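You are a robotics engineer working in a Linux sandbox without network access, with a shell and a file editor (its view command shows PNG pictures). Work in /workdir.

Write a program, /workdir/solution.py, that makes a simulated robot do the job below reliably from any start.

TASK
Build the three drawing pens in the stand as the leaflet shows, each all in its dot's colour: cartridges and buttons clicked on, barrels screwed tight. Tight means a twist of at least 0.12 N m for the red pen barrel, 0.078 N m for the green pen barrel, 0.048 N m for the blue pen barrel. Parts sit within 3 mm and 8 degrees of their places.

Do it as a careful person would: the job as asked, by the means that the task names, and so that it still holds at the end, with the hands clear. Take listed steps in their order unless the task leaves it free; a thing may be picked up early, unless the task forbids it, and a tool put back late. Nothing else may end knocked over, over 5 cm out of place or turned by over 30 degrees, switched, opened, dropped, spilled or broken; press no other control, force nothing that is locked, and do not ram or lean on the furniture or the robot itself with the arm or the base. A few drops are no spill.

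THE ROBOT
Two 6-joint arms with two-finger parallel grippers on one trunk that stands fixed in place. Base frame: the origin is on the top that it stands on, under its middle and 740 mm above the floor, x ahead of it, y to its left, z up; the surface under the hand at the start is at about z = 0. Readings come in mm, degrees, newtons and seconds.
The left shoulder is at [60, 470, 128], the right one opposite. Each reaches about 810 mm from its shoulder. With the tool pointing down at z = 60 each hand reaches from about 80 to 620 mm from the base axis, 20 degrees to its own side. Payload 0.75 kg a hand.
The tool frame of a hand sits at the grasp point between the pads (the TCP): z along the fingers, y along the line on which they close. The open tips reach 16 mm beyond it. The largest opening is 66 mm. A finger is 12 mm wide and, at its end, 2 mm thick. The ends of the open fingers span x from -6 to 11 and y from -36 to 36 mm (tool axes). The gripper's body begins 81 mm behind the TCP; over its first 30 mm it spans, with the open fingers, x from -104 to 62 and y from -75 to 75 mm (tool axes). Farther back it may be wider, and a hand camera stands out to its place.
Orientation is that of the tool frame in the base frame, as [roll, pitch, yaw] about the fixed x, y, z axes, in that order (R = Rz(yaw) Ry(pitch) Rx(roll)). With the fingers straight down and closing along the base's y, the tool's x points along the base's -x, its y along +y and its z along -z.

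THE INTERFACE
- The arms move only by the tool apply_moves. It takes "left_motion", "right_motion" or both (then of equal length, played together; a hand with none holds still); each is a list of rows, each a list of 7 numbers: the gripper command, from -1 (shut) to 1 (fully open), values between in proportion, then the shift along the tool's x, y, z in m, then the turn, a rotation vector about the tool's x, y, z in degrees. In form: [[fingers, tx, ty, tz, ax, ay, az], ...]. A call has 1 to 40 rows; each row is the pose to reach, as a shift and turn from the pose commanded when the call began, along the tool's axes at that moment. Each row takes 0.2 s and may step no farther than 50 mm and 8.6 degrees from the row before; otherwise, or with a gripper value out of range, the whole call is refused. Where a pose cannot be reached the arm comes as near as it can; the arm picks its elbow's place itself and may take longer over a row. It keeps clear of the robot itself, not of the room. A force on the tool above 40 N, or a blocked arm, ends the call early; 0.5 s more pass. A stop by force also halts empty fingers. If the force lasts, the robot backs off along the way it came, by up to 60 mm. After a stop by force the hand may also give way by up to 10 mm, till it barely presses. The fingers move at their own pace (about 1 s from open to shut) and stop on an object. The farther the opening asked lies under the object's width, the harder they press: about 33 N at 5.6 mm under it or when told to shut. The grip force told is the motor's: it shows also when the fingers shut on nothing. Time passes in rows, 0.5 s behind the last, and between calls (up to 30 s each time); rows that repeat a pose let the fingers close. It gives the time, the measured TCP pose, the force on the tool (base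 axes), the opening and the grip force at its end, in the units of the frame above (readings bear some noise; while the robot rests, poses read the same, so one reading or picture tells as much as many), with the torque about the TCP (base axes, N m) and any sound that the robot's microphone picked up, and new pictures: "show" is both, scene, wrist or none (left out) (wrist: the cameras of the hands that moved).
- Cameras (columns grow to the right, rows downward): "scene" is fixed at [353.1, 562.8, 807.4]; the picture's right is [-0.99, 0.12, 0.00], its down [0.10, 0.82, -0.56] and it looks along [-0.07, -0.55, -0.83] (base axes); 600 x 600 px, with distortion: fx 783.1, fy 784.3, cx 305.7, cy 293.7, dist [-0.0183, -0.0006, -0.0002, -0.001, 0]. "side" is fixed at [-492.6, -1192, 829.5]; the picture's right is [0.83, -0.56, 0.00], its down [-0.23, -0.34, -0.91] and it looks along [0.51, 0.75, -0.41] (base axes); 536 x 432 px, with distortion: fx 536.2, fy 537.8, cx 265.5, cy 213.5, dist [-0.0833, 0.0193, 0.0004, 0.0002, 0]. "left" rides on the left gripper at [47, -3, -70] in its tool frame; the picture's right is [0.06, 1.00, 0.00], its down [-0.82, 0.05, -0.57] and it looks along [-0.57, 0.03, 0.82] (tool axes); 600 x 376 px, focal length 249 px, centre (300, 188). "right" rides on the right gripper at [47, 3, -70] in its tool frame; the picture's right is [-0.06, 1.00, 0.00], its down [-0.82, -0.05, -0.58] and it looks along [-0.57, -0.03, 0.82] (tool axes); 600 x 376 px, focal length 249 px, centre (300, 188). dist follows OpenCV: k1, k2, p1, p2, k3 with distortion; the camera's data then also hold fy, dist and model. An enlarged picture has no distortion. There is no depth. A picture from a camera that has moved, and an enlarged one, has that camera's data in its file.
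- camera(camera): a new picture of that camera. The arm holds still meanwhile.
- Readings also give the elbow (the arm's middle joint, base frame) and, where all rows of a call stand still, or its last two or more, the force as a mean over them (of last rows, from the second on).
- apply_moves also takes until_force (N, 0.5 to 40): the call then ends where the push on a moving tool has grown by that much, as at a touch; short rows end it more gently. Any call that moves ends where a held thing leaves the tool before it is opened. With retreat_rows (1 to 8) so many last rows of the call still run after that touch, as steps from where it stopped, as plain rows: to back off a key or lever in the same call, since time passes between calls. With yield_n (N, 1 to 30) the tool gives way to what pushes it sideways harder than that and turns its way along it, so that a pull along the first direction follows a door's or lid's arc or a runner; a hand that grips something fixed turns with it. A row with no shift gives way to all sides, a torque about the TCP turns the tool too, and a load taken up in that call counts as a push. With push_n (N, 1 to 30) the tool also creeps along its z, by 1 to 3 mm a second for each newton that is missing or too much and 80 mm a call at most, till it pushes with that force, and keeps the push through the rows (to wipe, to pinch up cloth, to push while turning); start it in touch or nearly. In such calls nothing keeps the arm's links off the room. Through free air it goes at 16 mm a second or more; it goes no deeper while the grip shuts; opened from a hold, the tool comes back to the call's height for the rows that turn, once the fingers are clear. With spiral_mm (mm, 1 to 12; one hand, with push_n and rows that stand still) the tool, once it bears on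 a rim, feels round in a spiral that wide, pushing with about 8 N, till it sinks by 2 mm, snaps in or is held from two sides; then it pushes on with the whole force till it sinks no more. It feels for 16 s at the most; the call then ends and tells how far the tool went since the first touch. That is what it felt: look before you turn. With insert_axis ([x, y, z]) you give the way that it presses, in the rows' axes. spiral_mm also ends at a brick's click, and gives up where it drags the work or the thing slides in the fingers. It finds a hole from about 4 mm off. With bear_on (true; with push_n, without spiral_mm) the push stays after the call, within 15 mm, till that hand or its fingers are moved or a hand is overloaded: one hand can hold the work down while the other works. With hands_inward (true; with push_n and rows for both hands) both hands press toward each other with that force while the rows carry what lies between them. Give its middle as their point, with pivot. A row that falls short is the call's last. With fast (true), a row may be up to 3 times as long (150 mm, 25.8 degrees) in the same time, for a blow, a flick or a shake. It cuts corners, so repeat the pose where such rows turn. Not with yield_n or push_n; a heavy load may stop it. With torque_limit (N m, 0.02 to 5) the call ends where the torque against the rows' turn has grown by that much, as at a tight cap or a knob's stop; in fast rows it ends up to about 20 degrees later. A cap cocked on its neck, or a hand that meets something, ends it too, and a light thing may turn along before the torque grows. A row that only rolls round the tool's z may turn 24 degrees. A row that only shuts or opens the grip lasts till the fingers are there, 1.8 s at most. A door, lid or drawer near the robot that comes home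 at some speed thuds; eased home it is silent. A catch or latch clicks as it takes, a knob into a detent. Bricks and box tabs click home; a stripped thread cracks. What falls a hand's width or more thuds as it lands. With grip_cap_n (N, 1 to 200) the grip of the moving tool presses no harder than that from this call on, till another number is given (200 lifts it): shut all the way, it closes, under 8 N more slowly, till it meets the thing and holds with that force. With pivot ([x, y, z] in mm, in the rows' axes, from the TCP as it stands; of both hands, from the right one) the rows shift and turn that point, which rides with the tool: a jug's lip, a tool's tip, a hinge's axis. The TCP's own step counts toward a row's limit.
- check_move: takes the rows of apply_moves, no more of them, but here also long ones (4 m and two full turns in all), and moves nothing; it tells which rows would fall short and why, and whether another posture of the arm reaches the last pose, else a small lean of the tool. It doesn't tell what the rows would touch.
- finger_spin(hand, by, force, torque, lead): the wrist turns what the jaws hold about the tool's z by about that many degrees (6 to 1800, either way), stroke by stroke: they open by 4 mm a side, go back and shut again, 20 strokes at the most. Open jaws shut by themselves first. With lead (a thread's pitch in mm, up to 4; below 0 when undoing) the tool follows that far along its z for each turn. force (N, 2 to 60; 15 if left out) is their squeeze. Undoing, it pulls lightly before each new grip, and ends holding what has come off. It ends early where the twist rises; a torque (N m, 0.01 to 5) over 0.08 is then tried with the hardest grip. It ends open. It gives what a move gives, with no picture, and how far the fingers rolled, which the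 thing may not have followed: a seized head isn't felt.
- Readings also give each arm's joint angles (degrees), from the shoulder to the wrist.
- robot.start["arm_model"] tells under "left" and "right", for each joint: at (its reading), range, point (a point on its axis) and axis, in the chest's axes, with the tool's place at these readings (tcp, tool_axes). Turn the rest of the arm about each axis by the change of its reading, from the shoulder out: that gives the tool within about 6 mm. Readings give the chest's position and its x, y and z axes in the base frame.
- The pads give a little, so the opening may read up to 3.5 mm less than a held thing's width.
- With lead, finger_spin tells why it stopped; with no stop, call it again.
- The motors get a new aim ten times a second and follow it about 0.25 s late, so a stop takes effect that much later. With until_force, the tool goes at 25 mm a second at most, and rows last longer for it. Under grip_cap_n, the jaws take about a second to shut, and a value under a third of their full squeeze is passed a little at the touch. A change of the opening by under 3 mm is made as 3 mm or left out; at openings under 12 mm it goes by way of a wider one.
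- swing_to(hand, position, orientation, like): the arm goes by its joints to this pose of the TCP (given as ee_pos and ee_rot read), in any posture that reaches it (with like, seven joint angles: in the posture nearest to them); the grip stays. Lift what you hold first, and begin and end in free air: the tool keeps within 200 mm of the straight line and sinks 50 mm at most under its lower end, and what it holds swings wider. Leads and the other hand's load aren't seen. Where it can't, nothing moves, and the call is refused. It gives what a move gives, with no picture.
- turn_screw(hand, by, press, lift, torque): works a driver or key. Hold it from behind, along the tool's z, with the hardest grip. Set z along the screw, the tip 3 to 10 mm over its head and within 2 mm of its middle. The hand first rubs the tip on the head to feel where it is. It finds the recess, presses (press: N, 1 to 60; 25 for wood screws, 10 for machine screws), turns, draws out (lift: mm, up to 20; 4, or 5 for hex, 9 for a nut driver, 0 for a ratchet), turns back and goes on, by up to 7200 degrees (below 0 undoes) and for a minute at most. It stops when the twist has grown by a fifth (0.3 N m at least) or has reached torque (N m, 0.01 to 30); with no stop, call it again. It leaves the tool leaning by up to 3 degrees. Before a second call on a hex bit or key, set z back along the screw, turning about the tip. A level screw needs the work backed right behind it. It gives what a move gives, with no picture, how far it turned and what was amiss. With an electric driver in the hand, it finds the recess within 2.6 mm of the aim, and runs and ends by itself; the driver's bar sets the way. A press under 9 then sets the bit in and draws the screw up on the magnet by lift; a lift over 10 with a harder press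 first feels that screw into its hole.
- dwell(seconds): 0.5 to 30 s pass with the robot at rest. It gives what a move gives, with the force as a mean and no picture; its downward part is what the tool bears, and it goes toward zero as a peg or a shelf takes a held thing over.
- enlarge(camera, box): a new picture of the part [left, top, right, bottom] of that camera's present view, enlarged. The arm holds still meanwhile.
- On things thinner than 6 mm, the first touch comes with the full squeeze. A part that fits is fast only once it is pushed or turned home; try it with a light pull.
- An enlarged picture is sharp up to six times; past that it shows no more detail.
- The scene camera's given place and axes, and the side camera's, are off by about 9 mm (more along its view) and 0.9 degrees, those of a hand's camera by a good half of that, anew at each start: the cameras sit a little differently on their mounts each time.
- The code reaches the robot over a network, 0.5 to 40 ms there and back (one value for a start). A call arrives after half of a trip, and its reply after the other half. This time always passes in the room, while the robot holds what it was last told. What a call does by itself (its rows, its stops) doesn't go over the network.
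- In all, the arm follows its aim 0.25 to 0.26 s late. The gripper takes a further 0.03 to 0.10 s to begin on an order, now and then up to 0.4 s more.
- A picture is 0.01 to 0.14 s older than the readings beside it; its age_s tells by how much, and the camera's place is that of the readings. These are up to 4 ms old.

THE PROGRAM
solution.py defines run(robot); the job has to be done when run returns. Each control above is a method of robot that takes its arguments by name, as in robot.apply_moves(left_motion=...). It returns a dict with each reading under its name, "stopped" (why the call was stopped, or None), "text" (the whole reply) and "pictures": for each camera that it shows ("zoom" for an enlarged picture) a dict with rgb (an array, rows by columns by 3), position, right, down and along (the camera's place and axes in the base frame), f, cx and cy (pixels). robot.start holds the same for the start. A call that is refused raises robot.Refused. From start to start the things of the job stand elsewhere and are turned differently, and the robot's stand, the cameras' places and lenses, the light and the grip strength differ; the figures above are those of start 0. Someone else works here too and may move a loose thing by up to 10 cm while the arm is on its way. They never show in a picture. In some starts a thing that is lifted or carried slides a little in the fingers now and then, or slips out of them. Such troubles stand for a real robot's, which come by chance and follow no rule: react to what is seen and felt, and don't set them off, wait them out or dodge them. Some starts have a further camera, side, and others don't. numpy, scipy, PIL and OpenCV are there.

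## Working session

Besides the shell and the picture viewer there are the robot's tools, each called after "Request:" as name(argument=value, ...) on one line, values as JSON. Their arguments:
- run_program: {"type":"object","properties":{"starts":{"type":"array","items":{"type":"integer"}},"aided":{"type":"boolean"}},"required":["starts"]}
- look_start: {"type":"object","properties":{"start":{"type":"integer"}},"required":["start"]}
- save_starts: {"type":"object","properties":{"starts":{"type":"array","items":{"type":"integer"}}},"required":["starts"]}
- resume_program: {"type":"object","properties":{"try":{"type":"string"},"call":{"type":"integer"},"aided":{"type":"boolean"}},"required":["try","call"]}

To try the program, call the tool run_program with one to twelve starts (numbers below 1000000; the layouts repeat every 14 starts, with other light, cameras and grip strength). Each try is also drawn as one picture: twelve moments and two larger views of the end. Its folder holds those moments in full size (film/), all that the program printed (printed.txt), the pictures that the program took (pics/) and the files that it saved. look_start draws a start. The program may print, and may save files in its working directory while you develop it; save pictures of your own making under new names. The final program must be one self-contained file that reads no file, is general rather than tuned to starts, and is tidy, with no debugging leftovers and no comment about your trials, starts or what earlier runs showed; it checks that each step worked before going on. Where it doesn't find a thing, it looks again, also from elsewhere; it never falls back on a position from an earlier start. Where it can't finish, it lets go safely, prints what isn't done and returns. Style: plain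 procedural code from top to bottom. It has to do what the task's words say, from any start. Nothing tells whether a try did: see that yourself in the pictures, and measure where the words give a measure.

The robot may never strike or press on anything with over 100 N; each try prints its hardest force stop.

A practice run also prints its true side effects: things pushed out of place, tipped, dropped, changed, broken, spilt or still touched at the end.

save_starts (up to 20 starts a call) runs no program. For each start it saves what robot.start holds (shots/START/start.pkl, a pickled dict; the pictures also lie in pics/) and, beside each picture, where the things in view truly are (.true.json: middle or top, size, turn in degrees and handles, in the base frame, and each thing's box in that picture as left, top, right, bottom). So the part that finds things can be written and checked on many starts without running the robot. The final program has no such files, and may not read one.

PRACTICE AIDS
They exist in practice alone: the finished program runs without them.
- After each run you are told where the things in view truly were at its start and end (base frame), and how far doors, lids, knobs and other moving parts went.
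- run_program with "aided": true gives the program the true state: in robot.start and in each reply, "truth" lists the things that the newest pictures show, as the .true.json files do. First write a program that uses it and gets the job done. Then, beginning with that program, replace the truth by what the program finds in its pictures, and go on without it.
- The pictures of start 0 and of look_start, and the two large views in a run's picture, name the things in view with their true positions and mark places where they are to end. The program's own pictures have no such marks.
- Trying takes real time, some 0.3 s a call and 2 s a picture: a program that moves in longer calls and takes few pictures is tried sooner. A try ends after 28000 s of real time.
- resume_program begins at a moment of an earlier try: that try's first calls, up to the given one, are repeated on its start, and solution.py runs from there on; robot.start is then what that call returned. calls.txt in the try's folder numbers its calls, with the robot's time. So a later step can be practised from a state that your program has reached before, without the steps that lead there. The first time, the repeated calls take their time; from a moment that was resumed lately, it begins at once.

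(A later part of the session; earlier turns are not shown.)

Request:
run_program(starts=[73,74,75,76,77,78,79,80,81,82,83,84], aided=false)

```text
start 73: the program ran to its end; ended at 1406 s after 760 calls; force stops 0; side effects: none; picture: runs/038_start73/film.png
truly, at the start (base frame, mm): red nib unit middle [416.0, 100.0, 20.0], turned 135.0 degrees; green nib unit middle [339.0, 174.0, 20.0], turned 11.0 degrees; blue nib unit middle [222.0, 320.0, 20.0], turned 57.0 degrees; red ink cartridge middle [395.0, 210.0, 40.0], turned -90.0 degrees; red pen barrel middle [395.0, -130.0, 55.0], turned -90.0 degrees; red end button middle [413.0, -286.0, 20.0], turned 52.0 degrees; green ink cartridge middle [395.0, 320.0, 40.0], turned -90.0 degrees; green pen barrel middle [395.0, -185.0, 55.0], turned -90.0 degrees; green end button middle [337.0, -171.0, 20.0], turned -13.0 degrees; blue ink cartridge middle [395.0, 265.0, 40.0], turned -90.0 degrees; blue pen barrel middle [395.0, -240.0, 55.0], turned -90.0 degrees; blue end button middle [237.0, -260.0, 20.0], turned -31.0 degrees
truly, at the end (base frame, mm): red nib unit middle [353.0, 100.0, 47.0], turned 27.0 degrees; green nib unit middle [353.0, 40.0, 47.0], turned 27.0 degrees; blue nib unit middle [353.0, -20.0, 47.0], turned -33.0 degrees; red ink cartridge middle [353.0, 100.0, 91.0], turned -113.0 degrees; red pen barrel middle [353.0, 100.0, 100.0], turned -138.0 degrees; red end button middle [353.0, 100.0, 141.0], turned 17.0 degrees; green ink cartridge middle [353.0, 40.0, 91.0], turned -124.0 degrees; green pen barrel middle [353.0, 40.0, 100.0], turned -173.0 degrees; green end button middle [353.0, 40.0, 141.0], turned -127.0 degrees; blue ink cartridge middle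 [353.0, -20.0, 91.0], turned 116.0 degrees; blue pen barrel middle [353.0, -20.0, 100.0], turned 144.0 degrees; blue end button middle [353.0, -20.0, 141.0], turned -145.0 degrees
All three pens are built.

start 74: the program ran to its end; ended at 1494 s after 772 calls; force stops 0; side effects: none; picture: runs/038_start74/film.png
truly, at the start (base frame, mm): red nib unit middle [350.0, 223.0, 20.0], turned -5.0 degrees; green nib unit middle [424.0, 237.0, 20.0], turned -105.0 degrees; blue nib unit middle [363.0, 330.0, 20.0], turned 47.0 degrees; red ink cartridge middle [395.0, 210.0, 40.0], turned -90.0 degrees; red pen barrel middle [395.0, -130.0, 55.0], turned -90.0 degrees; red end button middle [236.0, -217.0, 20.0], turned 10.0 degrees; green ink cartridge middle [395.0, 320.0, 40.0], turned -90.0 degrees; green pen barrel middle [395.0, -185.0, 55.0], turned -90.0 degrees; green end button middle [412.0, 71.0, 20.0], turned 78.0 degrees; blue ink cartridge middle [395.0, 265.0, 40.0], turned -90.0 degrees; blue pen barrel middle [395.0, -240.0, 55.0], turned -90.0 degrees; blue end button middle [412.0, -289.0, 20.0], turned 96.0 degrees; pen stand middle [345.0, 40.0, 30.0], turned -90.0 degrees; pen parts board middle [345.0, 40.0, 19.0], turned -90.0 degrees
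truly, at the end (base frame, mm): red nib unit middle [352.0, 100.0, 47.0], turned -152.0 degrees; green nib unit middle [352.0, 40.0, 47.0], turned -152.0 degrees; blue nib unit middle [352.0, -20.0, 47.0], turned -33.0 degrees; red ink cartridge middle [352.0, 100.0, 91.0], turned -103.0 degrees; red pen barrel middle [352.0, 100.0, 100.0], turned 174.0 degrees; red end button middle [352.0, 100.0, 141.0], turned 152.0 degrees; green ink cartridge middle [352.0, 40.0, 91.0], turned -123.0 degrees; green pen barrel middle [352.0, 40.0, 100.0], turned 31.0 degrees; green end button middle [352.0, 40.0, 141.0], turned 128.0 degrees; blue ink cartridge middle [352.0, -20.0, 91.0], turned 17.0 degrees; blue pen barrel middle [352.0, -20.0, 100.0], turned 46.0 degrees; blue end button middle [352.0, -20.0, 141.0], turned -123.0 degrees
All three pens are built.

start 75: the program ran to its end; ended at 1458 s after 760 calls; force stops 0; side effects: none; picture: runs/038_start75/film.png
truly, at the start (base frame, mm): red nib unit middle [388.0, 34.0, 20.0], turned -1.0 degrees; green nib unit middle [286.0, 217.0, 20.0], turned -142.0 degrees; blue nib unit middle [233.0, 356.0, 20.0], turned 148.0 degrees; red ink cartridge middle [345.0, 210.0, 40.0], turned -90.0 degrees; red pen barrel middle [345.0, -130.0, 55.0], turned -90.0 degrees; red end button middle [430.0, -255.0, 20.0], turned -173.0 degrees; green ink cartridge middle [345.0, 320.0, 40.0], turned -90.0 degrees; green pen barrel middle [345.0, -185.0, 55.0], turned -90.0 degrees; green end button middle [294.0, 166.0, 20.0], turned -116.0 degrees; blue ink cartridge middle [345.0, 265.0, 40.0], turned -90.0 degrees; blue pen barrel middle [345.0, -240.0, 55.0], turned -90.0 degrees; blue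 end button middle [397.0, -198.0, 20.0], turned -90.0 degrees; pen stand middle [295.0, 40.0, 30.0], turned -90.0 degrees
truly, at the end (base frame, mm): red nib unit middle [303.0, 100.0, 47.0], turned -152.0 degrees; green nib unit middle [303.0, 40.0, 47.0], turned 27.0 degrees; blue nib unit middle [303.0, -20.0, 47.0], turned -33.0 degrees; red ink cartridge middle [303.0, 100.0, 92.0], turned -112.0 degrees; red pen barrel middle [303.0, 100.0, 100.0], turned 164.0 degrees; red end button middle [303.0, 100.0, 141.0], turned -53.0 degrees; green ink cartridge middle [303.0, 40.0, 91.0], turned -123.0 degrees; green pen barrel middle [303.0, 40.0, 100.0], turned -3.0 degrees; green end button middle [303.0, 40.0, 141.0], turned 124.0 degrees; blue ink cartridge middle [303.0, -20.0, 91.0], turned 136.0 degrees; blue pen barrel middle [303.0, -20.0, 100.0], turned 35.0 degrees; blue end button middle [303.0, -20.0, 141.0], turned 50.0 degrees
All three pens are built.

start 76: the program ran to its end; ended at 1448 s after 785 calls; force stops 0; side effects: none; picture: runs/038_start76/film.png
truly, at the start (base frame, mm): red nib unit middle [369.0, 179.0, 20.0], turned -32.0 degrees; green nib unit middle [305.0, 162.0, 26.0], turned 60.0 degrees; blue nib unit middle [218.0, 338.0, 20.0], turned -47.0 degrees; red ink cartridge middle [395.0, 210.0, 40.0], turned -90.0 degrees; red pen barrel middle [395.0, -130.0, 55.0], turned -90.0 degrees; red end button middle [422.0, -197.0, 20.0], turned -174.0 degrees; green ink cartridge middle [395.0, 320.0, 40.0], turned -90.0 degrees; green pen barrel middle [395.0, -185.0, 55.0], turned -90.0 degrees; green end button middle [464.0, -16.0, 20.0], turned 88.0 degrees; blue ink cartridge middle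 [395.0, 265.0, 40.0], turned -90.0 degrees; blue pen barrel middle [395.0, -240.0, 55.0], turned -90.0 degrees; blue end button middle [197.0, -26.0, 20.0], turned 155.0 degrees
truly, at the end (base frame, mm): red nib unit middle [353.0, 100.0, 47.0], turned -153.0 degrees; green nib unit middle [352.0, 40.0, 47.0], turned 28.0 degrees; blue nib unit middle [352.0, -20.0, 47.0], turned -34.0 degrees; red ink cartridge middle [353.0, 100.0, 91.0], turned -104.0 degrees; red pen barrel middle [353.0, 100.0, 100.0], turned -143.0 degrees; red end button middle [353.0, 100.0, 141.0], turned 156.0 degrees; green ink cartridge middle [352.0, 40.0, 91.0], turned -132.0 degrees; green pen barrel middle [352.0, 40.0, 100.0], turned -168.0 degrees; green end button middle [352.0, 40.0, 141.0], turned 99.0 degrees; blue ink cartridge middle [352.0, -20.0, 91.0], turned 27.0 degrees; blue pen barrel middle [352.0, -20.0, 100.0], turned 157.0 degrees; blue end button middle [352.0, -20.0, 141.0], turned 14.0 degrees
All three pens are built.

start 77: the program ran to its end; ended at 2377 s after 1325 calls; force stops 0; side effects: none; picture: runs/038_start77/film.png
truly, at the start (base frame, mm): red nib unit middle [369.0, 263.0, 20.0], turned 113.0 degrees; green nib unit middle [357.0, 168.0, 20.0], turned -49.0 degrees; blue nib unit middle [222.0, 343.0, 20.0], turned -82.0 degrees; red ink cartridge middle [395.0, 210.0, 40.0], turned -90.0 degrees; red pen barrel middle [395.0, -130.0, 55.0], turned -90.0 degrees; red end button middle [206.0, -113.0, 20.0], turned 179.0 degrees; green ink cartridge middle [395.0, 320.0, 40.0], turned -90.0 degrees; green pen barrel middle [395.0, -185.0, 55.0], turned -90.0 degrees; green end button middle [436.0,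 90.0, 20.0], turned -30.0 degrees; blue ink cartridge middle [395.0, 265.0, 40.0], turned -90.0 degrees; blue pen barrel middle [395.0, -240.0, 55.0], turned -90.0 degrees; blue end button middle [202.0, -160.0, 20.0], turned -157.0 degrees; pen stand middle [345.0, 40.0, 30.0], turned -90.0 degrees; pen parts board middle [345.0, 40.0, 19.0], turned -90.0 degrees
truly, at the end (base frame, mm): red nib unit middle [352.0, 101.0, 47.0], turned -150.0 degrees; green nib unit middle [384.0, 102.0, 56.0], turned 132.0 degrees; blue nib unit middle [353.0, -20.0, 47.0], turned -32.0 degrees; red ink cartridge middle [349.0, 104.0, 92.0], turned -110.0 degrees; red pen barrel middle [348.0, 104.0, 101.0], turned -143.0 degrees; red end button middle [345.0, 107.0, 141.0], turned -129.0 degrees; green ink cartridge middle [351.0, 72.0, 55.0], turned -48.0 degrees; green pen barrel middle [344.0, 66.0, 55.0], turned -43.0 degrees; green end button middle [314.0, 38.0, 55.0], turned 132.0 degrees; blue ink cartridge middle [353.0, -20.0, 91.0], turned 108.0 degrees; blue pen barrel middle [353.0, -20.0, 100.0], turned 70.0 degrees; blue end button middle [353.0, -20.0, 141.0], turned -35.0 degrees
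the green button does not go on
the green button does not go on
the green button is nowhere to be seen
the green button does not go on
the green button left the fingers
no hand gets at the green button
Not built in: green button

start 78: the program ran to its end; ended at 1450 s after 789 calls; force stops 0; side effects: none; picture: runs/038_start78/film.png
truly, at the start (base frame, mm): red nib unit middle [277.0, 109.0, 20.0], turned -87.0 degrees; green nib unit middle [461.0, 297.0, 20.0], turned -40.0 degrees; blue nib unit middle [196.0, 372.0, 20.0], turned -17.0 degrees; red ink cartridge middle [395.0, 260.0, 40.0], turned -90.0 degrees; red pen barrel middle [395.0, -80.0, 55.0], turned -90.0 degrees; red end button middle [209.0, -150.0, 20.0], turned 63.0 degrees; green ink cartridge middle [395.0, 370.0, 40.0], turned -90.0 degrees; green pen barrel middle [395.0, -135.0, 55.0], turned -90.0 degrees; green end button middle [493.0, 122.0, 20.0], turned 89.0 degrees; blue ink cartridge middle [395.0, 315.0, 40.0], turned -90.0 degrees; blue pen barrel middle [395.0, -190.0, 55.0], turned -90.0 degrees; blue end button middle [365.0, -264.0, 7.0], turned 179.0 degrees
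truly, at the end (base frame, mm): red nib unit middle [353.0, 151.0, 47.0], turned -152.0 degrees; green nib unit middle [353.0, 91.0, 47.0], turned -153.0 degrees; blue nib unit middle [353.0, 31.0, 47.0], turned 28.0 degrees; red ink cartridge middle [353.0, 151.0, 91.0], turned -113.0 degrees; red pen barrel middle [353.0, 151.0, 100.0], turned -2.0 degrees; red end button middle [353.0, 151.0, 141.0], turned -177.0 degrees; green ink cartridge middle [353.0, 91.0, 91.0], turned -124.0 degrees; green pen barrel middle [353.0, 91.0, 100.0], turned -154.0 degrees; green end button middle [353.0, 91.0, 141.0], turned -141.0 degrees; blue ink cartridge middle [353.0, 31.0, 91.0], turned -121.0 degrees; blue pen barrel middle [353.0, 31.0, 100.0], turned -175.0 degrees; blue end button middle [353.0, 31.0, 141.0], turned -87.0 degrees
All three pens are built.

start 79: the program ran to its end; ended at 1511 s after 781 calls; force stops 0; side effects: none; picture: runs/038_start79/film.png
truly, at the start (base frame, mm): red nib unit middle [472.0, 93.0, 20.0], turned -20.0 degrees; green nib unit middle [410.0, 145.0, 20.0], turned -59.0 degrees; blue nib unit middle [256.0, 78.0, 20.0], turned 162.0 degrees; red ink cartridge middle [395.0, 210.0, 40.0], turned -90.0 degrees; red pen barrel middle [395.0, -130.0, 55.0], turned -90.0 degrees; red end button middle [385.0, -296.0, 20.0], turned 77.0 degrees; green ink cartridge middle [395.0, 320.0, 40.0], turned -90.0 degrees; green pen barrel middle [395.0, -185.0, 55.0], turned -90.0 degrees; green end button middle [284.0, -101.0, 20.0], turned 83.0 degrees; blue ink cartridge middle [395.0, 265.0, 40.0], turned -90.0 degrees; blue pen barrel middle [395.0, -240.0, 55.0], turned -90.0 degrees; blue end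 button middle [257.0, -228.0, 20.0], turned 161.0 degrees; pen stand middle [345.0, 40.0, 30.0], turned -90.0 degrees; pen parts board middle [345.0, 40.0, 19.0], turned -90.0 degrees
truly, at the end (base frame, mm): red nib unit middle [352.0, 100.0, 47.0], turned -153.0 degrees; green nib unit middle [352.0, 40.0, 47.0], turned -93.0 degrees; blue nib unit middle [352.0, -20.0, 47.0], turned 27.0 degrees; red ink cartridge middle [352.0, 100.0, 91.0], turned -113.0 degrees; red pen barrel middle [352.0, 100.0, 100.0], turned -144.0 degrees; red end button middle [352.0, 100.0, 141.0], turned 8.0 degrees; green ink cartridge middle [352.0, 41.0, 91.0], turned -125.0 degrees; green pen barrel middle [352.0, 40.0, 100.0], turned 30.0 degrees; green end button middle [352.0, 40.0, 141.0], turned -7.0 degrees; blue ink cartridge middle [352.0, -20.0, 91.0], turned 107.0 degrees; blue pen barrel middle [352.0, -20.0, 100.0], turned 55.0 degrees; blue end button middle [352.0, -20.0, 141.0], turned -68.0 degrees
All three pens are built.

start 80: the program ran to its end; ended at 1480 s after 804 calls; force stops 0; side effects: none; picture: runs/038_start80/film.png
truly, at the start (base frame, mm): red nib unit middle [304.0, 177.0, 20.0], turned 167.0 degrees; green nib unit middle [279.0, 87.0, 20.0], turned -136.0 degrees; blue nib unit middle [431.0, 310.0, 20.0], turned 100.0 degrees; red ink cartridge middle [395.0, 210.0, 40.0], turned -90.0 degrees; red pen barrel middle [395.0, -130.0, 55.0], turned -90.0 degrees; red end button middle [459.0, -292.0, 20.0], turned -100.0 degrees; green ink cartridge middle [395.0, 320.0, 40.0], turned -90.0 degrees; green pen barrel middle [395.0, -185.0, 55.0], turned -90.0 degrees; green end button middle [457.0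, 57.0, 20.0], turned 146.0 degrees; blue ink cartridge middle [395.0, 265.0, 40.0], turned -90.0 degrees; blue pen barrel middle [395.0, -240.0, 55.0], turned -90.0 degrees; blue end button middle [204.0, -167.0, 20.0], turned 161.0 degrees
truly, at the end (base frame, mm): red nib unit middle [353.0, 101.0, 47.0], turned -151.0 degrees; green nib unit middle [353.0, 41.0, 47.0], turned 27.0 degrees; blue nib unit middle [352.0, -19.0, 47.0], turned -32.0 degrees; red ink cartridge middle [353.0, 101.0, 91.0], turned -102.0 degrees; red pen barrel middle [353.0, 101.0, 100.0], turned -143.0 degrees; red end button middle [353.0, 101.0, 141.0], turned -160.0 degrees; green ink cartridge middle [353.0, 41.0, 91.0], turned -123.0 degrees; green pen barrel middle [353.0, 41.0, 100.0], turned 68.0 degrees; green end button middle [353.0, 41.0, 141.0], turned -113.0 degrees; blue ink cartridge middle [352.0, -19.0, 91.0], turned 108.0 degrees; blue pen barrel middle [352.0, -19.0, 100.0], turned 169.0 degrees; blue end button middle [352.0, -19.0, 141.0], turned 41.0 degrees
All three pens are built.

start 81: the program ran to its end; ended at 1580 s after 837 calls; force stops 0; side effects: none; picture: runs/038_start81/film.png
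truly, at the start (base frame, mm): red nib unit middle [456.0, 100.0, 20.0], turned 168.0 degrees; green nib unit middle [351.0, -111.0, 20.0], turned 131.0 degrees; blue nib unit middle [458.0, 297.0, 20.0], turned -135.0 degrees; red ink cartridge middle [395.0, 210.0, 40.0], turned -90.0 degrees; red pen barrel middle [395.0, -130.0, 55.0], turned -90.0 degrees; red end button middle [228.0, -287.0, 20.0], turned 13.0 degrees; green ink cartridge middle [395.0, 320.0, 40.0], turned -90.0 degrees; green pen barrel middle [395.0, -185.0, 55.0], turned -90.0 degrees; green end button middle [277.0, -95.0, 20.0], turned -147.0 degrees; blue ink cartridge middle [395.0, 265.0, 40.0], turned -90.0 degrees; blue pen barrel middle [395.0, -240.0, 55.0], turned -90.0 degrees; blue end button middle [426.0, -276.0, 20.0], turned -73.0 degrees; pen stand middle [345.0, 40.0, 30.0], turned -90.0 degrees; pen parts board middle [345.0, 40.0, 19.0], turned -90.0 degrees
truly, at the end (base frame, mm): red nib unit middle [353.0, 100.0, 47.0], turned 147.0 degrees; green nib unit middle [353.0, 40.0, 47.0], turned -153.0 degrees; blue nib unit middle [353.0, -20.0, 47.0], turned -33.0 degrees; red ink cartridge middle [353.0, 100.0, 91.0], turned -105.0 degrees; red pen barrel middle [353.0, 100.0, 100.0], turned 15.0 degrees; red end button middle [353.0, 100.0, 141.0], turned -178.0 degrees; green ink cartridge middle [353.0, 40.0, 92.0], turned -133.0 degrees; green pen barrel middle [353.0, 40.0, 100.0], turned -158.0 degrees; green end button middle [353.0, 40.0, 141.0], turned -97.0 degrees; blue ink cartridge middle [353.0, -20.0, 91.0], turned 97.0 degrees; blue pen barrel middle [353.0, -20.0, 100.0], turned 148.0 degrees; blue end button middle [353.0, -20.0, 141.0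], turned -153.0 degrees
All three pens are built.

start 82: the program ran to its end; ended at 1459 s after 779 calls; force stops 0; side effects: none; picture: runs/038_start82/film.png
truly, at the start (base frame, mm): red nib unit middle [490.0, 245.0, 20.0], turned 179.0 degrees; green nib unit middle [439.0, 18.0, 20.0], turned -167.0 degrees; blue nib unit middle [272.0, 64.0, 20.0], turned -41.0 degrees; red ink cartridge middle [395.0, 210.0, 40.0], turned -90.0 degrees; red pen barrel middle [395.0, -130.0, 55.0], turned -90.0 degrees; red end button middle [447.0, -295.0, 20.0], turned -47.0 degrees; green ink cartridge middle [395.0, 320.0, 40.0], turned -90.0 degrees; green pen barrel middle [395.0, -185.0, 55.0], turned -90.0 degrees; green end button middle [439.0, 108.0, 20.0], turned 3.0 degrees; blue ink cartridge middle [395.0, 265.0, 40.0], turned -90.0 degrees; blue pen barrel middle [395.0, -240.0, 55.0], turned -90.0 degrees; blue end button middle [477.0, -200.0, 20.0], turned 103.0 degrees; pen stand middle [345.0, 40.0, 30.0], turned -90.0 degrees; pen parts board middle [345.0, 40.0, 19.0], turned -90.0 degrees
truly, at the end (base frame, mm): red nib unit middle [353.0, 100.0, 47.0], turned -152.0 degrees; green nib unit middle [353.0, 40.0, 47.0], turned -152.0 degrees; blue nib unit middle [353.0, -20.0, 47.0], turned -32.0 degrees; red ink cartridge middle [353.0, 100.0, 92.0], turned -103.0 degrees; red pen barrel middle [353.0, 100.0, 100.0], turned -171.0 degrees; red end button middle [353.0, 100.0, 141.0], turned -136.0 degrees; green ink cartridge middle [353.0, 40.0, 91.0], turned -120.0 degrees; green pen barrel middle [353.0, 40.0, 100.0], turned 30.0 degrees; green end button middle [353.0, 40.0, 141.0], turned 93.0 degrees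; blue ink cartridge middle [353.0, -20.0, 91.0], turned 18.0 degrees; blue pen barrel middle [353.0, -20.0, 100.0], turned 58.0 degrees; blue end button middle [353.0, -20.0, 141.0], turned -176.0 degrees
All three pens are built.

start 83: the program ran to its end; ended at 1459 s after 771 calls; force stops 0; side effects: none; picture: runs/038_start83/film.png
truly, at the start (base frame, mm): red nib unit middle [377.0, 169.0, 20.0], turned -31.0 degrees; green nib unit middle [278.0, -96.0, 20.0], turned -131.0 degrees; blue nib unit middle [205.0, 300.0, 20.0], turned 123.0 degrees; red ink cartridge middle [345.0, 210.0, 40.0], turned -90.0 degrees; red pen barrel middle [345.0, -130.0, 55.0], turned -90.0 degrees; red end button middle [147.0, -249.0, 20.0], turned 15.0 degrees; green ink cartridge middle [345.0, 320.0, 40.0], turned -90.0 degrees; green pen barrel middle [345.0, -185.0, 55.0], turned -90.0 degrees; green end button middle [403.0, -122.0, 20.0], turned -43.0 degrees; blue ink cartridge middle [345.0, 265.0, 40.0], turned -90.0 degrees; blue pen barrel middle [345.0, -240.0, 55.0], turned -90.0 degrees; blue end button middle [250.0, -283.0, 20.0], turned -65.0 degrees; pen stand middle [295.0, 40.0, 30.0], turned -90.0 degrees; pen parts board middle [295.0, 40.0, 19.0], turned -90.0 degrees
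truly, at the end (base frame, mm): red nib unit middle [303.0, 100.0, 47.0], turned -92.0 degrees; green nib unit middle [303.0, 40.0, 47.0], turned 28.0 degrees; blue nib unit middle [303.0, -20.0, 47.0], turned -33.0 degrees; red ink cartridge middle [303.0, 100.0, 91.0], turned -101.0 degrees; red pen barrel middle [303.0, 100.0, 100.0], turned 157.0 degrees; red end button middle [303.0, 100.0, 141.0], turned 163.0 degrees; green ink cartridge middle [303.0, 40.0, 91.0], turned -122.0 degrees; green pen barrel middle [303.0, 40.0, 100.0], turned 77.0 degrees; green end button middle [303.0, 40.0, 141.0], turned 107.0 degrees; blue ink cartridge middle [303.0, -20.0, 91.0], turned 127.0 degrees; blue pen barrel middle [303.0, -20.0, 100.0], turned 138.0 degrees; blue end button middle [303.0, -20.0, 141.0], turned -15.0 degrees
All three pens are built.

start 84: the program ran to its end; ended at 1438 s after 763 calls; force stops 0; side effects: none; picture: runs/038_start84/film.png
truly, at the start (base frame, mm): red nib unit middle [450.0, 75.0, 20.0], turned 11.0 degrees; green nib unit middle [465.0, 19.0, 20.0], turned 137.0 degrees; blue nib unit middle [239.0, 184.0, 20.0], turned 83.0 degrees; red ink cartridge middle [395.0, 210.0, 40.0], turned -90.0 degrees; red pen barrel middle [395.0, -130.0, 55.0], turned -90.0 degrees; red end button middle [470.0, -221.0, 20.0], turned 113.0 degrees; green ink cartridge middle [395.0, 320.0, 40.0], turned -90.0 degrees; green pen barrel middle [395.0, -185.0, 55.0], turned -90.0 degrees; green end button middle [395.0, -101.0, 20.0], turned 107.0 degrees; blue ink cartridge middle [395.0, 265.0, 40.0], turned -90.0 degrees; blue pen barrel middle [395.0, -240.0, 55.0], turned -90.0 degrees; blue end button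 middle [432.0, -294.0, 20.0], turned 47.0 degrees; pen stand middle [345.0, 40.0, 30.0], turned -90.0 degrees; pen parts board middle [345.0, 40.0, 19.0], turned -90.0 degrees
truly, at the end (base frame, mm): red nib unit middle [353.0, 100.0, 47.0], turned -91.0 degrees; green nib unit middle [353.0, 40.0, 47.0], turned -153.0 degrees; blue nib unit middle [353.0, -20.0, 47.0], turned -33.0 degrees; red ink cartridge middle [353.0, 100.0, 91.0], turned -103.0 degrees; red pen barrel middle [353.0, 100.0, 100.0], turned 177.0 degrees; red end button middle [353.0, 100.0, 141.0], turned 54.0 degrees; green ink cartridge middle [353.0, 40.0, 91.0], turned -124.0 degrees; green pen barrel middle [353.0, 40.0, 100.0], turned 28.0 degrees; green end button middle [353.0, 40.0, 141.0], turned -125.0 degrees; blue ink cartridge middle [353.0, -20.0, 91.0], turned 17.0 degrees; blue pen barrel middle [353.0, -20.0, 100.0], turned 57.0 degrees; blue end button middle [353.0, -20.0, 141.0], turned 178.0 degrees
All three pens are built.
```

View /workdir/runs/038_start77/film.png

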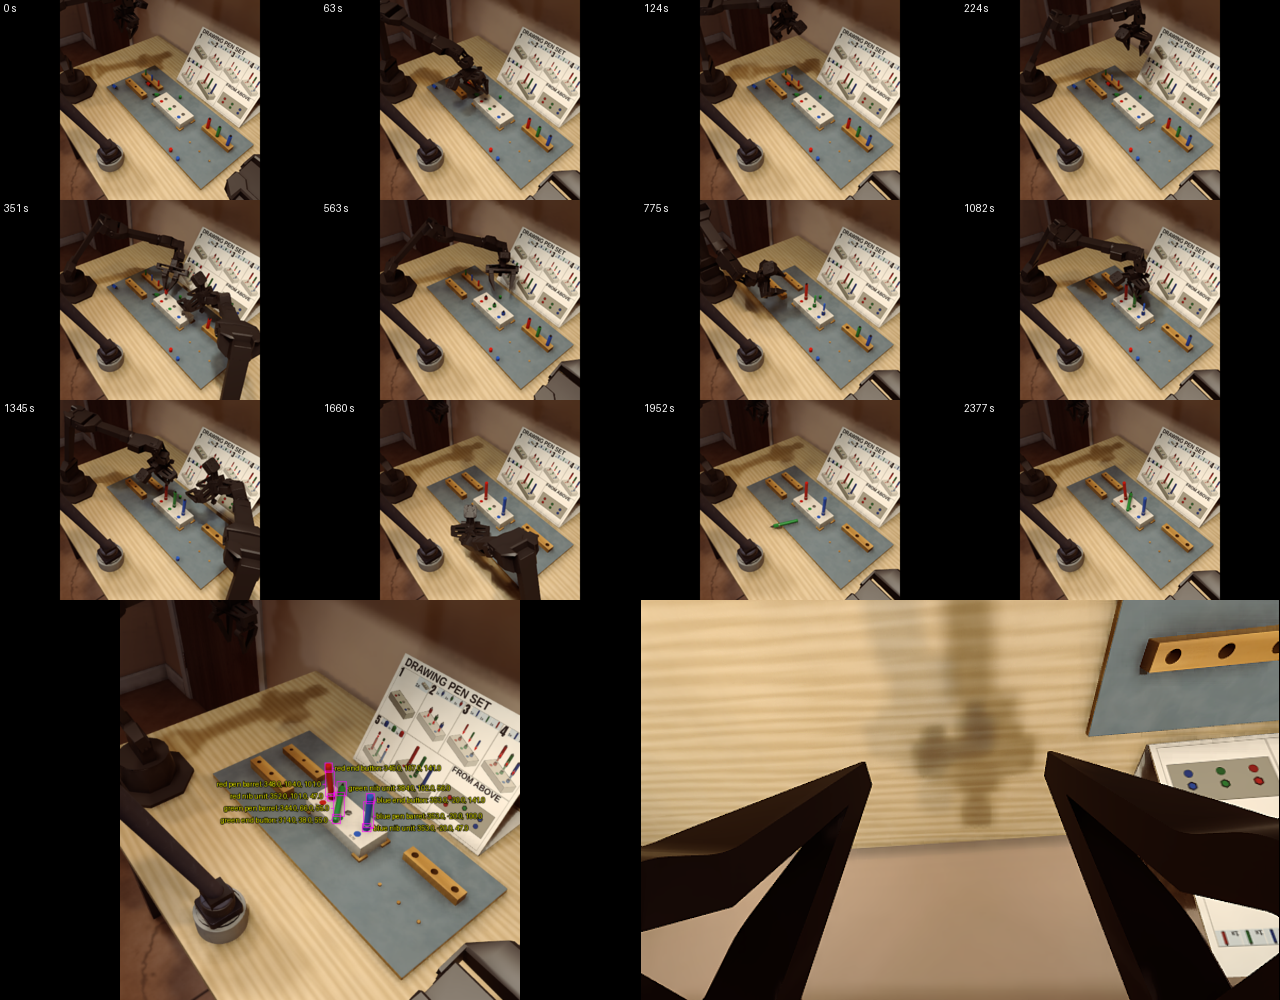

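```bash
cd /workdir && cp solution.py solution_038.py && cp -r src src_v4 && ls runs/038_start77 && ls runs/038_start77/pics | wc -l && cat runs/038_start77/printed.txt && wc -l runs/038_start77/calls.txt && head -5 runs/038_start77/calls.txt | cut -c1-250
```

```text
calls.txt
film
film.png
pics
printed.txt
solution.py
1092
the green button does not go on
the green button does not go on
the green button is nowhere to be seen
the green button does not go on
the green button left the fingers
no hand gets at the green button
Not built in: green button
1325 runs/038_start77/calls.txt
1 1.4 s apply_moves
2 3.1 s apply_moves
3 3.1 s enlarge
4 7.2 s apply_moves
5 7.9 s apply_moves
```

```bash
cd /workdir && cat src/f_work.py
```

```text
# ---------------------------------------------------------------- taking and putting down

def rise(arm, height):
    """Lifts the hand straight up, by less where the arm does not reach that high, or else by the shoulder alone."""
    for share in (1.0, 0.7, 0.4):
        path = line_to(arm, raised(tool_pose(arm), share * height))
        if path is not None:
            break
    else:
        path = [arm.q + np.eye(6)[1] * height / rates(arm, (0, 0, 0))[2, 1]]
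    follow(arm, path, 12.0)


def let_go(arm):
    part = arm.held[0]
    send(arm, [(arm.aim + arm.q) / 2, arm.q])
    part.pose, part.view, arm.held = load_pose(arm), None, None
    set_grip(arm, gape(part.shape))
    rise(arm, RISE)


def approach(part):
    """Brings a hand over the part and makes sure that it still lies as planned; gives no plan if it is in place."""
    doubted = np.full(3, np.inf)
    for _ in range(6):
        if part.pose is None:
            search()
        if part.pose is None:
            raise Setback(f"the {part.name} is nowhere to be seen")
        if in_place(part):
            return None
        plan, expected = plan_move(part), middle_of(part.shape, part.pose)
        park(other_arm(plan.arm))
        plan.arm.grip = gape(part.shape)
        travel(plan.arm, joints_for(plan.arm, raised(plan.take @ plan.grip, RISE)))
        look_again(plan.arm, part)
        if part.pose is None:
            if norm(expected - doubted) < 2.5:
                part.pose = plan.take
                return plan
            doubted = expected
            continue
        found = turned_like(part.pose, plan.take)
        if norm(middle_of(part.shape, found) - expected) < 4 and angle_between(found[:3, 2], plan.take[:3, 2]) < 8:
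            if plan.kind == "drag":
                plan.place = plan.place @ inv(plan.take) @ found
            plan.take = found
            return None if in_place(part) else plan
    raise Setback(f"the {part.name} does not stay where it was seen")


def drag(part, plan):
    arm, start = plan.arm, plan.take @ plan.grip
    set_grip(arm, 0.0)
    slide(arm, raised(start, 7))
    settle(arm, raised(start, 7), (PAD_X, 0, 16), within=1.0, height=2.0)
    slide(arm, raised(start, -3.5), 3.0, touching=True)
    path = line_to(arm, raised(plan.place @ plan.grip, -3.5), raised(start, -3.5), 4.0)
    if path is None:
        raise Setback(f"the {arm.side} arm cannot draw the {part.name} out")
    follow(arm, path, 3.0, touching=True)
    part.pose, part.view = plan.place, None
    rise(arm, RISE)


def pick_up(part, plan):
    arm, shape, goal = plan.arm, part.shape, plan.take @ plan.grip
    clear = np.clip(corners_of(shape, plan.take)[:, 2].max() - carry(goal, (PAD_X, 0, FINGER_TIP[2]))[2] + 7, 10, RISE)
    slide(arm, raised(goal, clear))
    settle(arm, raised(goal, clear), within=1.2, height=2.5)
    slide(arm, goal, 6.0)
    if not settle(arm, goal, tries=12):
        raise Setback(f"the fingers do not get round the {part.name}")
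    set_grip(arm, 0.0)
    if not 1.35 * shape.radius < arm.opening < 2 * shape.radius + 1.5:
        raise Setback(f"the fingers missed the {part.name}")
    arm.held, part.pose = (part, inv(plan.grip)), None
    rise(arm, RISE + 20 * (shape is BARREL and part.begun))


def put_down(arm, place):
    part, in_tool = arm.held
    goal = place @ inv(in_tool)
    travel(arm, joints_for(arm, raised(goal, RISE)))
    slide(arm, raised(goal, 8))
    slide(arm, goal, 4.0)
    settle(arm, goal, within=4.0, tries=3)
    let_go(arm)
    part.shifted = True


# ---------------------------------------------------------------- lining up a held part

def post_watcher(arm, points, posts):
    """Brings the free hand to where its camera sees the points from the side, and not as from earlier posts."""
    watcher, centre = other_arm(arm), np.mean(points, axis=0)
    tool = tool_pose(arm)
    sweep = [joints_for(arm, raised(tool, height)) for height in (-70, -20, 25)]
    worker = np.vstack([arm_balls(arm, q, 35.0) for q in sweep + [arm.q] if q is not None])
    pen = [part for part in job.parts.values() if part.begun and norm(seat_of(part)[:2, 3] - centre[:2]) < 20]
    solids = np.vstack([box_planes(obstacles(pen)), hand_planes(tool, arm.opening)])
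    own_way, swing_way = unit(centre - carry(tool, arm.mount[:3, 3])), unit(np.cross(tool[:3, 1], (0, 0, 1)))
    watcher.grip, options = FULL_OPENING, []
    for distance in (150, 190, 240, 300):
        for q, way in viewpoints(watcher, centre, distance, 22.0):
            if gap_between(arm_balls(watcher, q, FULL_OPENING), worker) > 35:
                seen = 1 - blocked(centre - distance * way, points, solids).mean()
                fresh = min([1.0] + [0.3 + norm(way - earlier) for earlier in posts])
                across = (1 - (way @ own_way) ** 2) * (1 - way[2] ** 2) * (1 - 0.5 * (way @ swing_way) ** 2)
                value = seen ** 2 * across * fresh / (distance + 200)
                options.append(Record(q=q, way=way, merit=value * (1 - 0.05 * effort(watcher, q))))
    for option in sorted(options, key=lambda option: -option.merit)[:12]:
        if free_way(watcher, option.q, 20.0) is not None:
            posts.append(option.way)
            travel(watcher, option.q)
            return
    raise Setback("the other hand has no place to watch from")


def rim_of(pose, height, radius):
    return carry(pose, piece(None, (height, radius), corners=12).points)


def step_aside(arm, tool, rim):
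    """The shift from the tool's pose that lets the hand's own camera see the rim past the held part."""
    part, in_tool = arm.held
    across, boxes = unit(np.cross(tool[:3, 1], (0, 0, 1))), obstacles()
    options = [Record(shift=np.eye(4), merit=0.0)]
    for offset in (0, 8, -8, 16, -16) if part_below(part) else ():
        moved = frame(offset * across) @ tool
        q, camera = joints_for(arm, moved), moved @ arm.mount
        if q is not None and gaps(arm_balls(arm, q, arm.opening, arm.held), boxes).min() > 4:
            solids = np.vstack([box_planes(stack(boxes_round(part.shape, moved @ in_tool))),
                                hand_planes(moved, arm.opening)])
            seen = in_field(camera, rim) & ~blocked(camera[:3, 3], rim, solids)
            options.append(Record(shift=frame(offset * across), merit=seen.mean() - abs(offset) / 60))
    return best_of(options).shift


def fit_in_pen(part, views, guess, play):
    """Fits a part of a pen, which may lean about its socket; play is the doubt about its height."""
    spread = np.array([1.0, 1.0, play, 3.0, 3.0, 2.0 if part.shape is NIB else 0.01])
    about = frame((0, 0, STAND_TOP - 4 - part.shape.seat))
    leans = [(0, 0, 0)] + [spin(turn)[:3, 0] * 3 for turn in range(0, 360, 60)]
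    best = NO_FIT
    for lean in leans:
        start = guess @ about @ frame(turn=lean) @ inv(about)
        best = best_fit([best, fit_part(part, views, start, spread, about[2, 3], (5.0, 3.0, 2.0, 1.5, 1.0))])
        if best.shares.min() > 0.7:
            break
    return best


def fit_in_hand(arm, views):
    """Fits the held part, which may have slid or swung between the pads."""
    part, in_tool = arm.held
    shape = part.shape
    height = carry(inv(in_tool), (PAD_X, 0, 10))[2]
    about = frame((0, 0, height))
    askew = shape is NIB and arm.opening < 15.2
    spread = np.array([3.0, 1.5, 4.0, 0.7, 2.0 if shape is BUTTON else 5.0, 8.0 if shape is NIB else 0.01])
    expected = load_pose(arm)
    best = fit_part(part, views, expected, spread, height, NARROW)
    for slip, swing in itertools.product((0, -6, 6, -12, 12), (0, -12, 12)):
        moved = expected @ about @ frame((0, 0, slip), (0, swing, 0)) @ inv(about)
        best = best_fit([best] + [fit_part(part, views, moved @ spin(turn), spread, height)
                                  for turn in ((0, 15, 30, -15) if askew else (0,))])
        if best.share > 0.78 and best.shares.min() > 0.62:
            break
    return best


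def agree_with(fit, closes, others):
    """Shifts further pictures from the same moment as far as the fit had to shift its own."""
    for close, other, shift in zip(closes, others, fit.shifts):
        other.pose, other.doubt = close.pose @ frame((*-shift, 0)), 0.15


def line_up(arm, place):
    """Measures the held part against what it goes on, with both hands' cameras; gives the pose that it has to take."""
    part, in_tool = arm.held
    below, seat = part_below(part), seat_of(part)
    targets = [corners_of(part.shape, load_pose(arm))]
    targets += [corners_of(below.shape, below.pose)] if below else []
    pictures = look_at([arm, other_arm(arm)], *targets)
    if below:
        fit = fit_in_pen(below, pictures[1], below.pose, 1.0)
        if fit.shares.min() < 0.35 or fit.share < 0.5:
            return None
        agree_with(fit, pictures[1], pictures[0])
        below.pose = fit.pose
        mouth = carry(fit.pose, (0, 0, part.shape.seat + part.shape.entry - below.shape.seat))
        seat[:3, 3] = mouth - (0, 0, part.shape.entry)
    fit = fit_in_hand(arm, pictures[0])
    if fit.share < 0.5:
        return None
    arm.held = part, inv(tool_pose(arm)) @ fit.pose
    return turned_like(seat, place @ inv(in_tool) @ arm.held[1], 60 if part.shape is NIB else 0.01)


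# ---------------------------------------------------------------- building a part in

def leaning_aim(arm, q, point, force):
    """The aim at which the soft joints, standing at q, press the point down with the force."""
    sinking = -rates(arm, point)[2]
    torques = force * np.degrees(sinking) / 1000
    return q + np.degrees(torques / STIFFNESS) + np.sign(sinking) * slack(q) * (0, 1, 1, 0, 0, 0)


def peck(arm, place):
    """Sets the held part down lightly on its place; tells whether it went in rather than landing on the rim.

    Joints that turn back jump. So the part is steered over the place by the light joints, and
    lowered by the shoulder alone.
    """
    part, in_tool = arm.held
    shape, point = part.shape, in_tool[:3, 3]
    mouth = place[:3, 3] + (0, 0, shape.entry)
    hover = raised(place, shape.entry + 5) @ inv(in_tool)
    slide(arm, raised(hover, 3), 6.0)
    slide(arm, hover)
    steady, light = joints_for(arm, hover, -3.0), np.array([0.4, 0, 0, 1, 1, 0])
    for tolerance in np.linspace(0.45, 1.2, 20):
        moves, offset = rates(arm, point), mouth - carry(tool_pose(arm), point)
        fall = moves[:, 1] / moves[2, 1]
        miss = (offset - fall * offset[2])[:2]
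        if norm(miss) < tolerance:
            break
        if norm(offset) > 22:
            return False
        step = light * (np.linalg.pinv((moves - np.outer(fall, moves[2]))[:2] * light) @ miss)
        height = moves[2] @ step - offset[2]
        if not 3 < height < 8:
            step[1] = (5 - height) / moves[2, 1]
        aim = arm.q + step + np.sign(step) * slack(arm.q) * (np.abs(step) * norm(moves, axis=0) > 0.15)
        aim[[2, 5]] = steady[[2, 5]]
        send(arm, [aim])
    else:
        return False
    aim, shoulder = arm.q.copy(), np.eye(6)[1]
    aim[[2, 5]] = steady[[2, 5]]
    drop = (offset[2] - 4) / moves[2, 1]
    send(arm, [aim + shoulder * (slack(arm.q)[1] + share * drop) for share in (0.5, 1.0)])
    check_hold(arm)
    return carry(tool_pose(arm), point)[2] < mouth[2] - shape.sink


def handy_turn(arm, place):
    """The place as it is if the hand gets there with ease, as it now holds the part; else its best turn."""
    part, in_tool = arm.held
    shape, boxes = part.shape, obstacles()
    options = [best_turn(arm, shape, raised(place, 5), inv(in_tool), boxes, turns, shape.lead_in + 13)
               for turns in ((0,), turns_of(shape))]
    if options[1] is None:
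        raise Setback(f"the {part.name} sits askew in the fingers")
    stay = options[0] is not None and options[0].merit > options[1].merit - 1.5
    return place if stay else raised(options[1].pose, -5)


def enter(arm, place):
    """Lines the held part up and tries it on its place until it goes in; gives the pose in which it did."""
    part = arm.held[0]
    shape, posts = part.shape, []

    def hover():
        return raised(place, shape.lead_in + 16) @ inv(arm.held[1])

    for attempt in range(12):
        anew = attempt == 0 or is_off(arm, hover(), 60, 12)
        if anew:
            park(other_arm(arm))
            travel(arm, joints_for(arm, hover()))
        mouth = np.vstack([rim_of(place, shape.entry + height, 4.8) for height in (0.5, -5 * (shape is not NIB))])
        aside = step_aside(arm, hover(), mouth)
        slide(arm, hover())
        slide(arm, aside @ hover())
        if anew or attempt % 3 == 0:
            end = [rim_of(aside @ hover() @ arm.held[1], height, shape.radius) for height in (0, 6)]
            post_watcher(arm, np.vstack(end + [mouth]), posts)
        measured = line_up(arm, place)
        if measured is None:
            continue
        place = measured
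        if is_off(arm, aside @ hover(), 9, 6):
            place = handy_turn(arm, place)
            continue
        for offset in (0.0, 0.9 * (attempt > 0)):
            if peck(arm, frame(offset * spin(137 * attempt)[:3, 0]) @ place):
                return place
    raise Setback(f"the {part.name} does not go on")


def lean_on(arm, place, force):
    """Presses the held part straight down toward the place."""
    in_tool, goal = arm.held[1], place.copy()
    goal[2, 3] = load_pose(arm)[2, 3] - 1
    q = joints_for(arm, goal @ inv(in_tool), -5.0)
    aim = leaning_aim(arm, arm.q if q is None else q, in_tool[:3, 3], force)
    reply = send(arm, np.linspace(arm.aim, aim, 3)[1:])
    check_hold(arm)
    return reply


def press_home(arm, place):
    """Presses the entered part down, harder step by step; tells whether it clicked.

    A nib unit whose corners catch on the socket is turned to and fro until it sinks.
    """
    part, in_tool = arm.held
    shape, clicks = part.shape, job.clicks
    if shape is BARREL:
        place = turned_like(seat_of(part), place)
        slide(arm, raised(place, 7) @ inv(in_tool), 4.0, touching=True)
    for force in range(0, shape.push + 1, 3):
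        if lean_on(arm, place, force)["stopped"] or job.clicks > clicks:
            break
    for turn in (5, 10, 15, 5, -5, -10, -15):
        if shape is NIB and load_pose(arm)[2, 3] > shape.seat + 3:
            lean_on(arm, place @ spin(turn), 5)
    return job.clicks > clicks


def inspect(arm, part):
    """How far above its seat the part stands, as both hands see it; infinite if they do not see it there."""
    for _ in range(2):
        views = look_at([arm, other_arm(arm)], corners_of(part.shape, part.pose))[0]
        for view in views:
            view.doubt = min(view.doubt, 1.0)
        fit = fit_in_pen(part, views, part.pose, 4.0)
        if fit.share > 0.55:
            part.pose = fit.pose
            return fit.pose[2, 3] - part.shape.seat
        post_watcher(arm, corners_of(part.shape, part.pose), [])
    return np.inf


def build_in(part):
    for _ in range(5):
        plan = approach(part)
        if plan is None:
            part.seated = True
            return
        if plan.kind == "drag":
            drag(part, plan)
            continue
        pick_up(part, plan)
        if plan.kind == "build":
            break
        put_down(plan.arm, plan.place)
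    else:
        raise Setback(f"the {part.name} cannot be taken the right way")
    arm, shape = plan.arm, part.shape
    part.begun = True
    for _ in range(3):
        if press_home(arm, enter(arm, plan.place)) or not shape.clicks:
            break
        rise(arm, shape.lead_in + 16)
    else:
        raise Setback(f"the {part.name} does not click")
    let_go(arm)
    part.seated = shape.clicks
    height = inspect(arm, part)
    if not shape.clicks and height >= shape.proud:
        if np.isinf(height):
            lose(part, part.pose)
        raise Setback(f"the {part.name} is not in its place")
    part.seated = True


# ---------------------------------------------------------------- screwing a barrel tight

GRIP_HEIGHT, STROKE, STROKE_OPENING = 125.0, 150.0, 32.0


def screwing_pose(arm, part, roll):
    """The tool's pose upright over the pen, with the wrist rolled to the given angle."""
    socket = seat_of(part)[:3, 3]
    out = bearing(socket - carry(arm.base, arm.shoulder))
    return frame((socket[0], socket[1], GRIP_HEIGHT), (0, 0, out)) @ pitch(180) @ spin(roll)


def roll_by(arm, angle, step, **options):
    count = int(np.ceil(abs(angle) / step))
    return send(arm, [arm.aim + np.eye(6)[5] * angle * (i + 1) / count for i in range(count)], **options)


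def grip_barrel(arm, part):
    """Winds the open hand back round the barrel, grips it where it is seen, and stands it upright."""
    upright = screwing_pose(arm, part, -STROKE)
    roll_by(arm, joints_for(arm, upright)[5] - arm.aim[5] - 0.01, 20)
    views = look_at([arm], corners_of(part.shape, part.pose))[0]
    views[0].doubt = 0.2
    fit = fit_in_pen(part, views, part.pose, 1.5)
    if fit.share > 0.55:
        part.pose = fit.pose
    axis = carry(part.pose, (0, 0, GRIP_HEIGHT - part.pose[2, 3]))
    goal = upright @ frame((carry(inv(upright), axis)[0] - 1.0, 0, 0))
    slide(arm, goal)
    settle(arm, goal, height=2.0, tries=4)
    set_grip(arm, 0.0)
    if not 11 < arm.opening < 15.5:
        raise Setback(f"the fingers missed the {part.name}")
    send(arm, [leaning_aim(arm, joints_for(arm, upright @ frame((-0.5, 0, 0))), (0, 0, 0), 3)], rest=1)


def tighten(arm, wanted):
    """Turns on in small steps until the twist is as wanted, or so far that the pads slip; gives the twist reached.

    The twist is told both by the wrist's reading and by how far the soft wrist trails its aim.
    """
    send(arm, [leaning_aim(arm, arm.q, (0, 0, 0), 3)])
    twists, peak = [], 0.0
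    while peak < wanted and len(twists) < 13 and arm.aim[5] < JOINT_HIGH[5] - 3:
        roll_by(arm, 2.5, 2.5, rest=1)
        twists.append((STIFFNESS[5] * np.radians(arm.aim[5] - arm.q[5] - 0.4) + arm.twist - 0.03) / 2)
        peak = max(peak, sum(twists[-2:]) / 2)
    return peak


def screw_tight(part):
    needed = TIGHT[part.colour]
    boxes = obstacles([part])
    choice = best_of(Record(arm=arm, merit=merit(arm, screwing_pose(arm, part, 0), STROKE_OPENING, boxes))
                     for arm in job.arms)
    if choice is None:
        raise Setback(f"no hand reaches over the {part.name}")
    arm = choice.arm
    park(other_arm(arm))
    arm.grip = STROKE_OPENING
    start = screwing_pose(arm, part, -STROKE)
    travel(arm, joints_for(arm, raised(start, RISE)))
    slide(arm, start, 6.0)
    peaks = []
    for _ in range(9):
        grip_barrel(arm, part)
        peak = 0.0
        while peak < 0.06 and arm.q[5] < STROKE - 25:
            if not roll_by(arm, STROKE - 10 - arm.aim[5], 6, torque_limit=0.06)["stopped"]:
                break
            peak = tighten(arm, 1.3 * needed + 0.045)
        send(arm, [arm.q])
        set_grip(arm, STROKE_OPENING)
        if peak > 0.06:
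            peaks.append(peak)
        if peak > 1.3 * needed + 0.02 or len(peaks) == 3:
            break
    rise(arm, RISE)
    post_watcher(arm, rim_of(seat_of(part), 2, 8.0), [])
    if inspect(arm, part) > 1.8 or max(peaks, default=0) < needed:
        raise Setback(f"the {part.name} is not tight")
```

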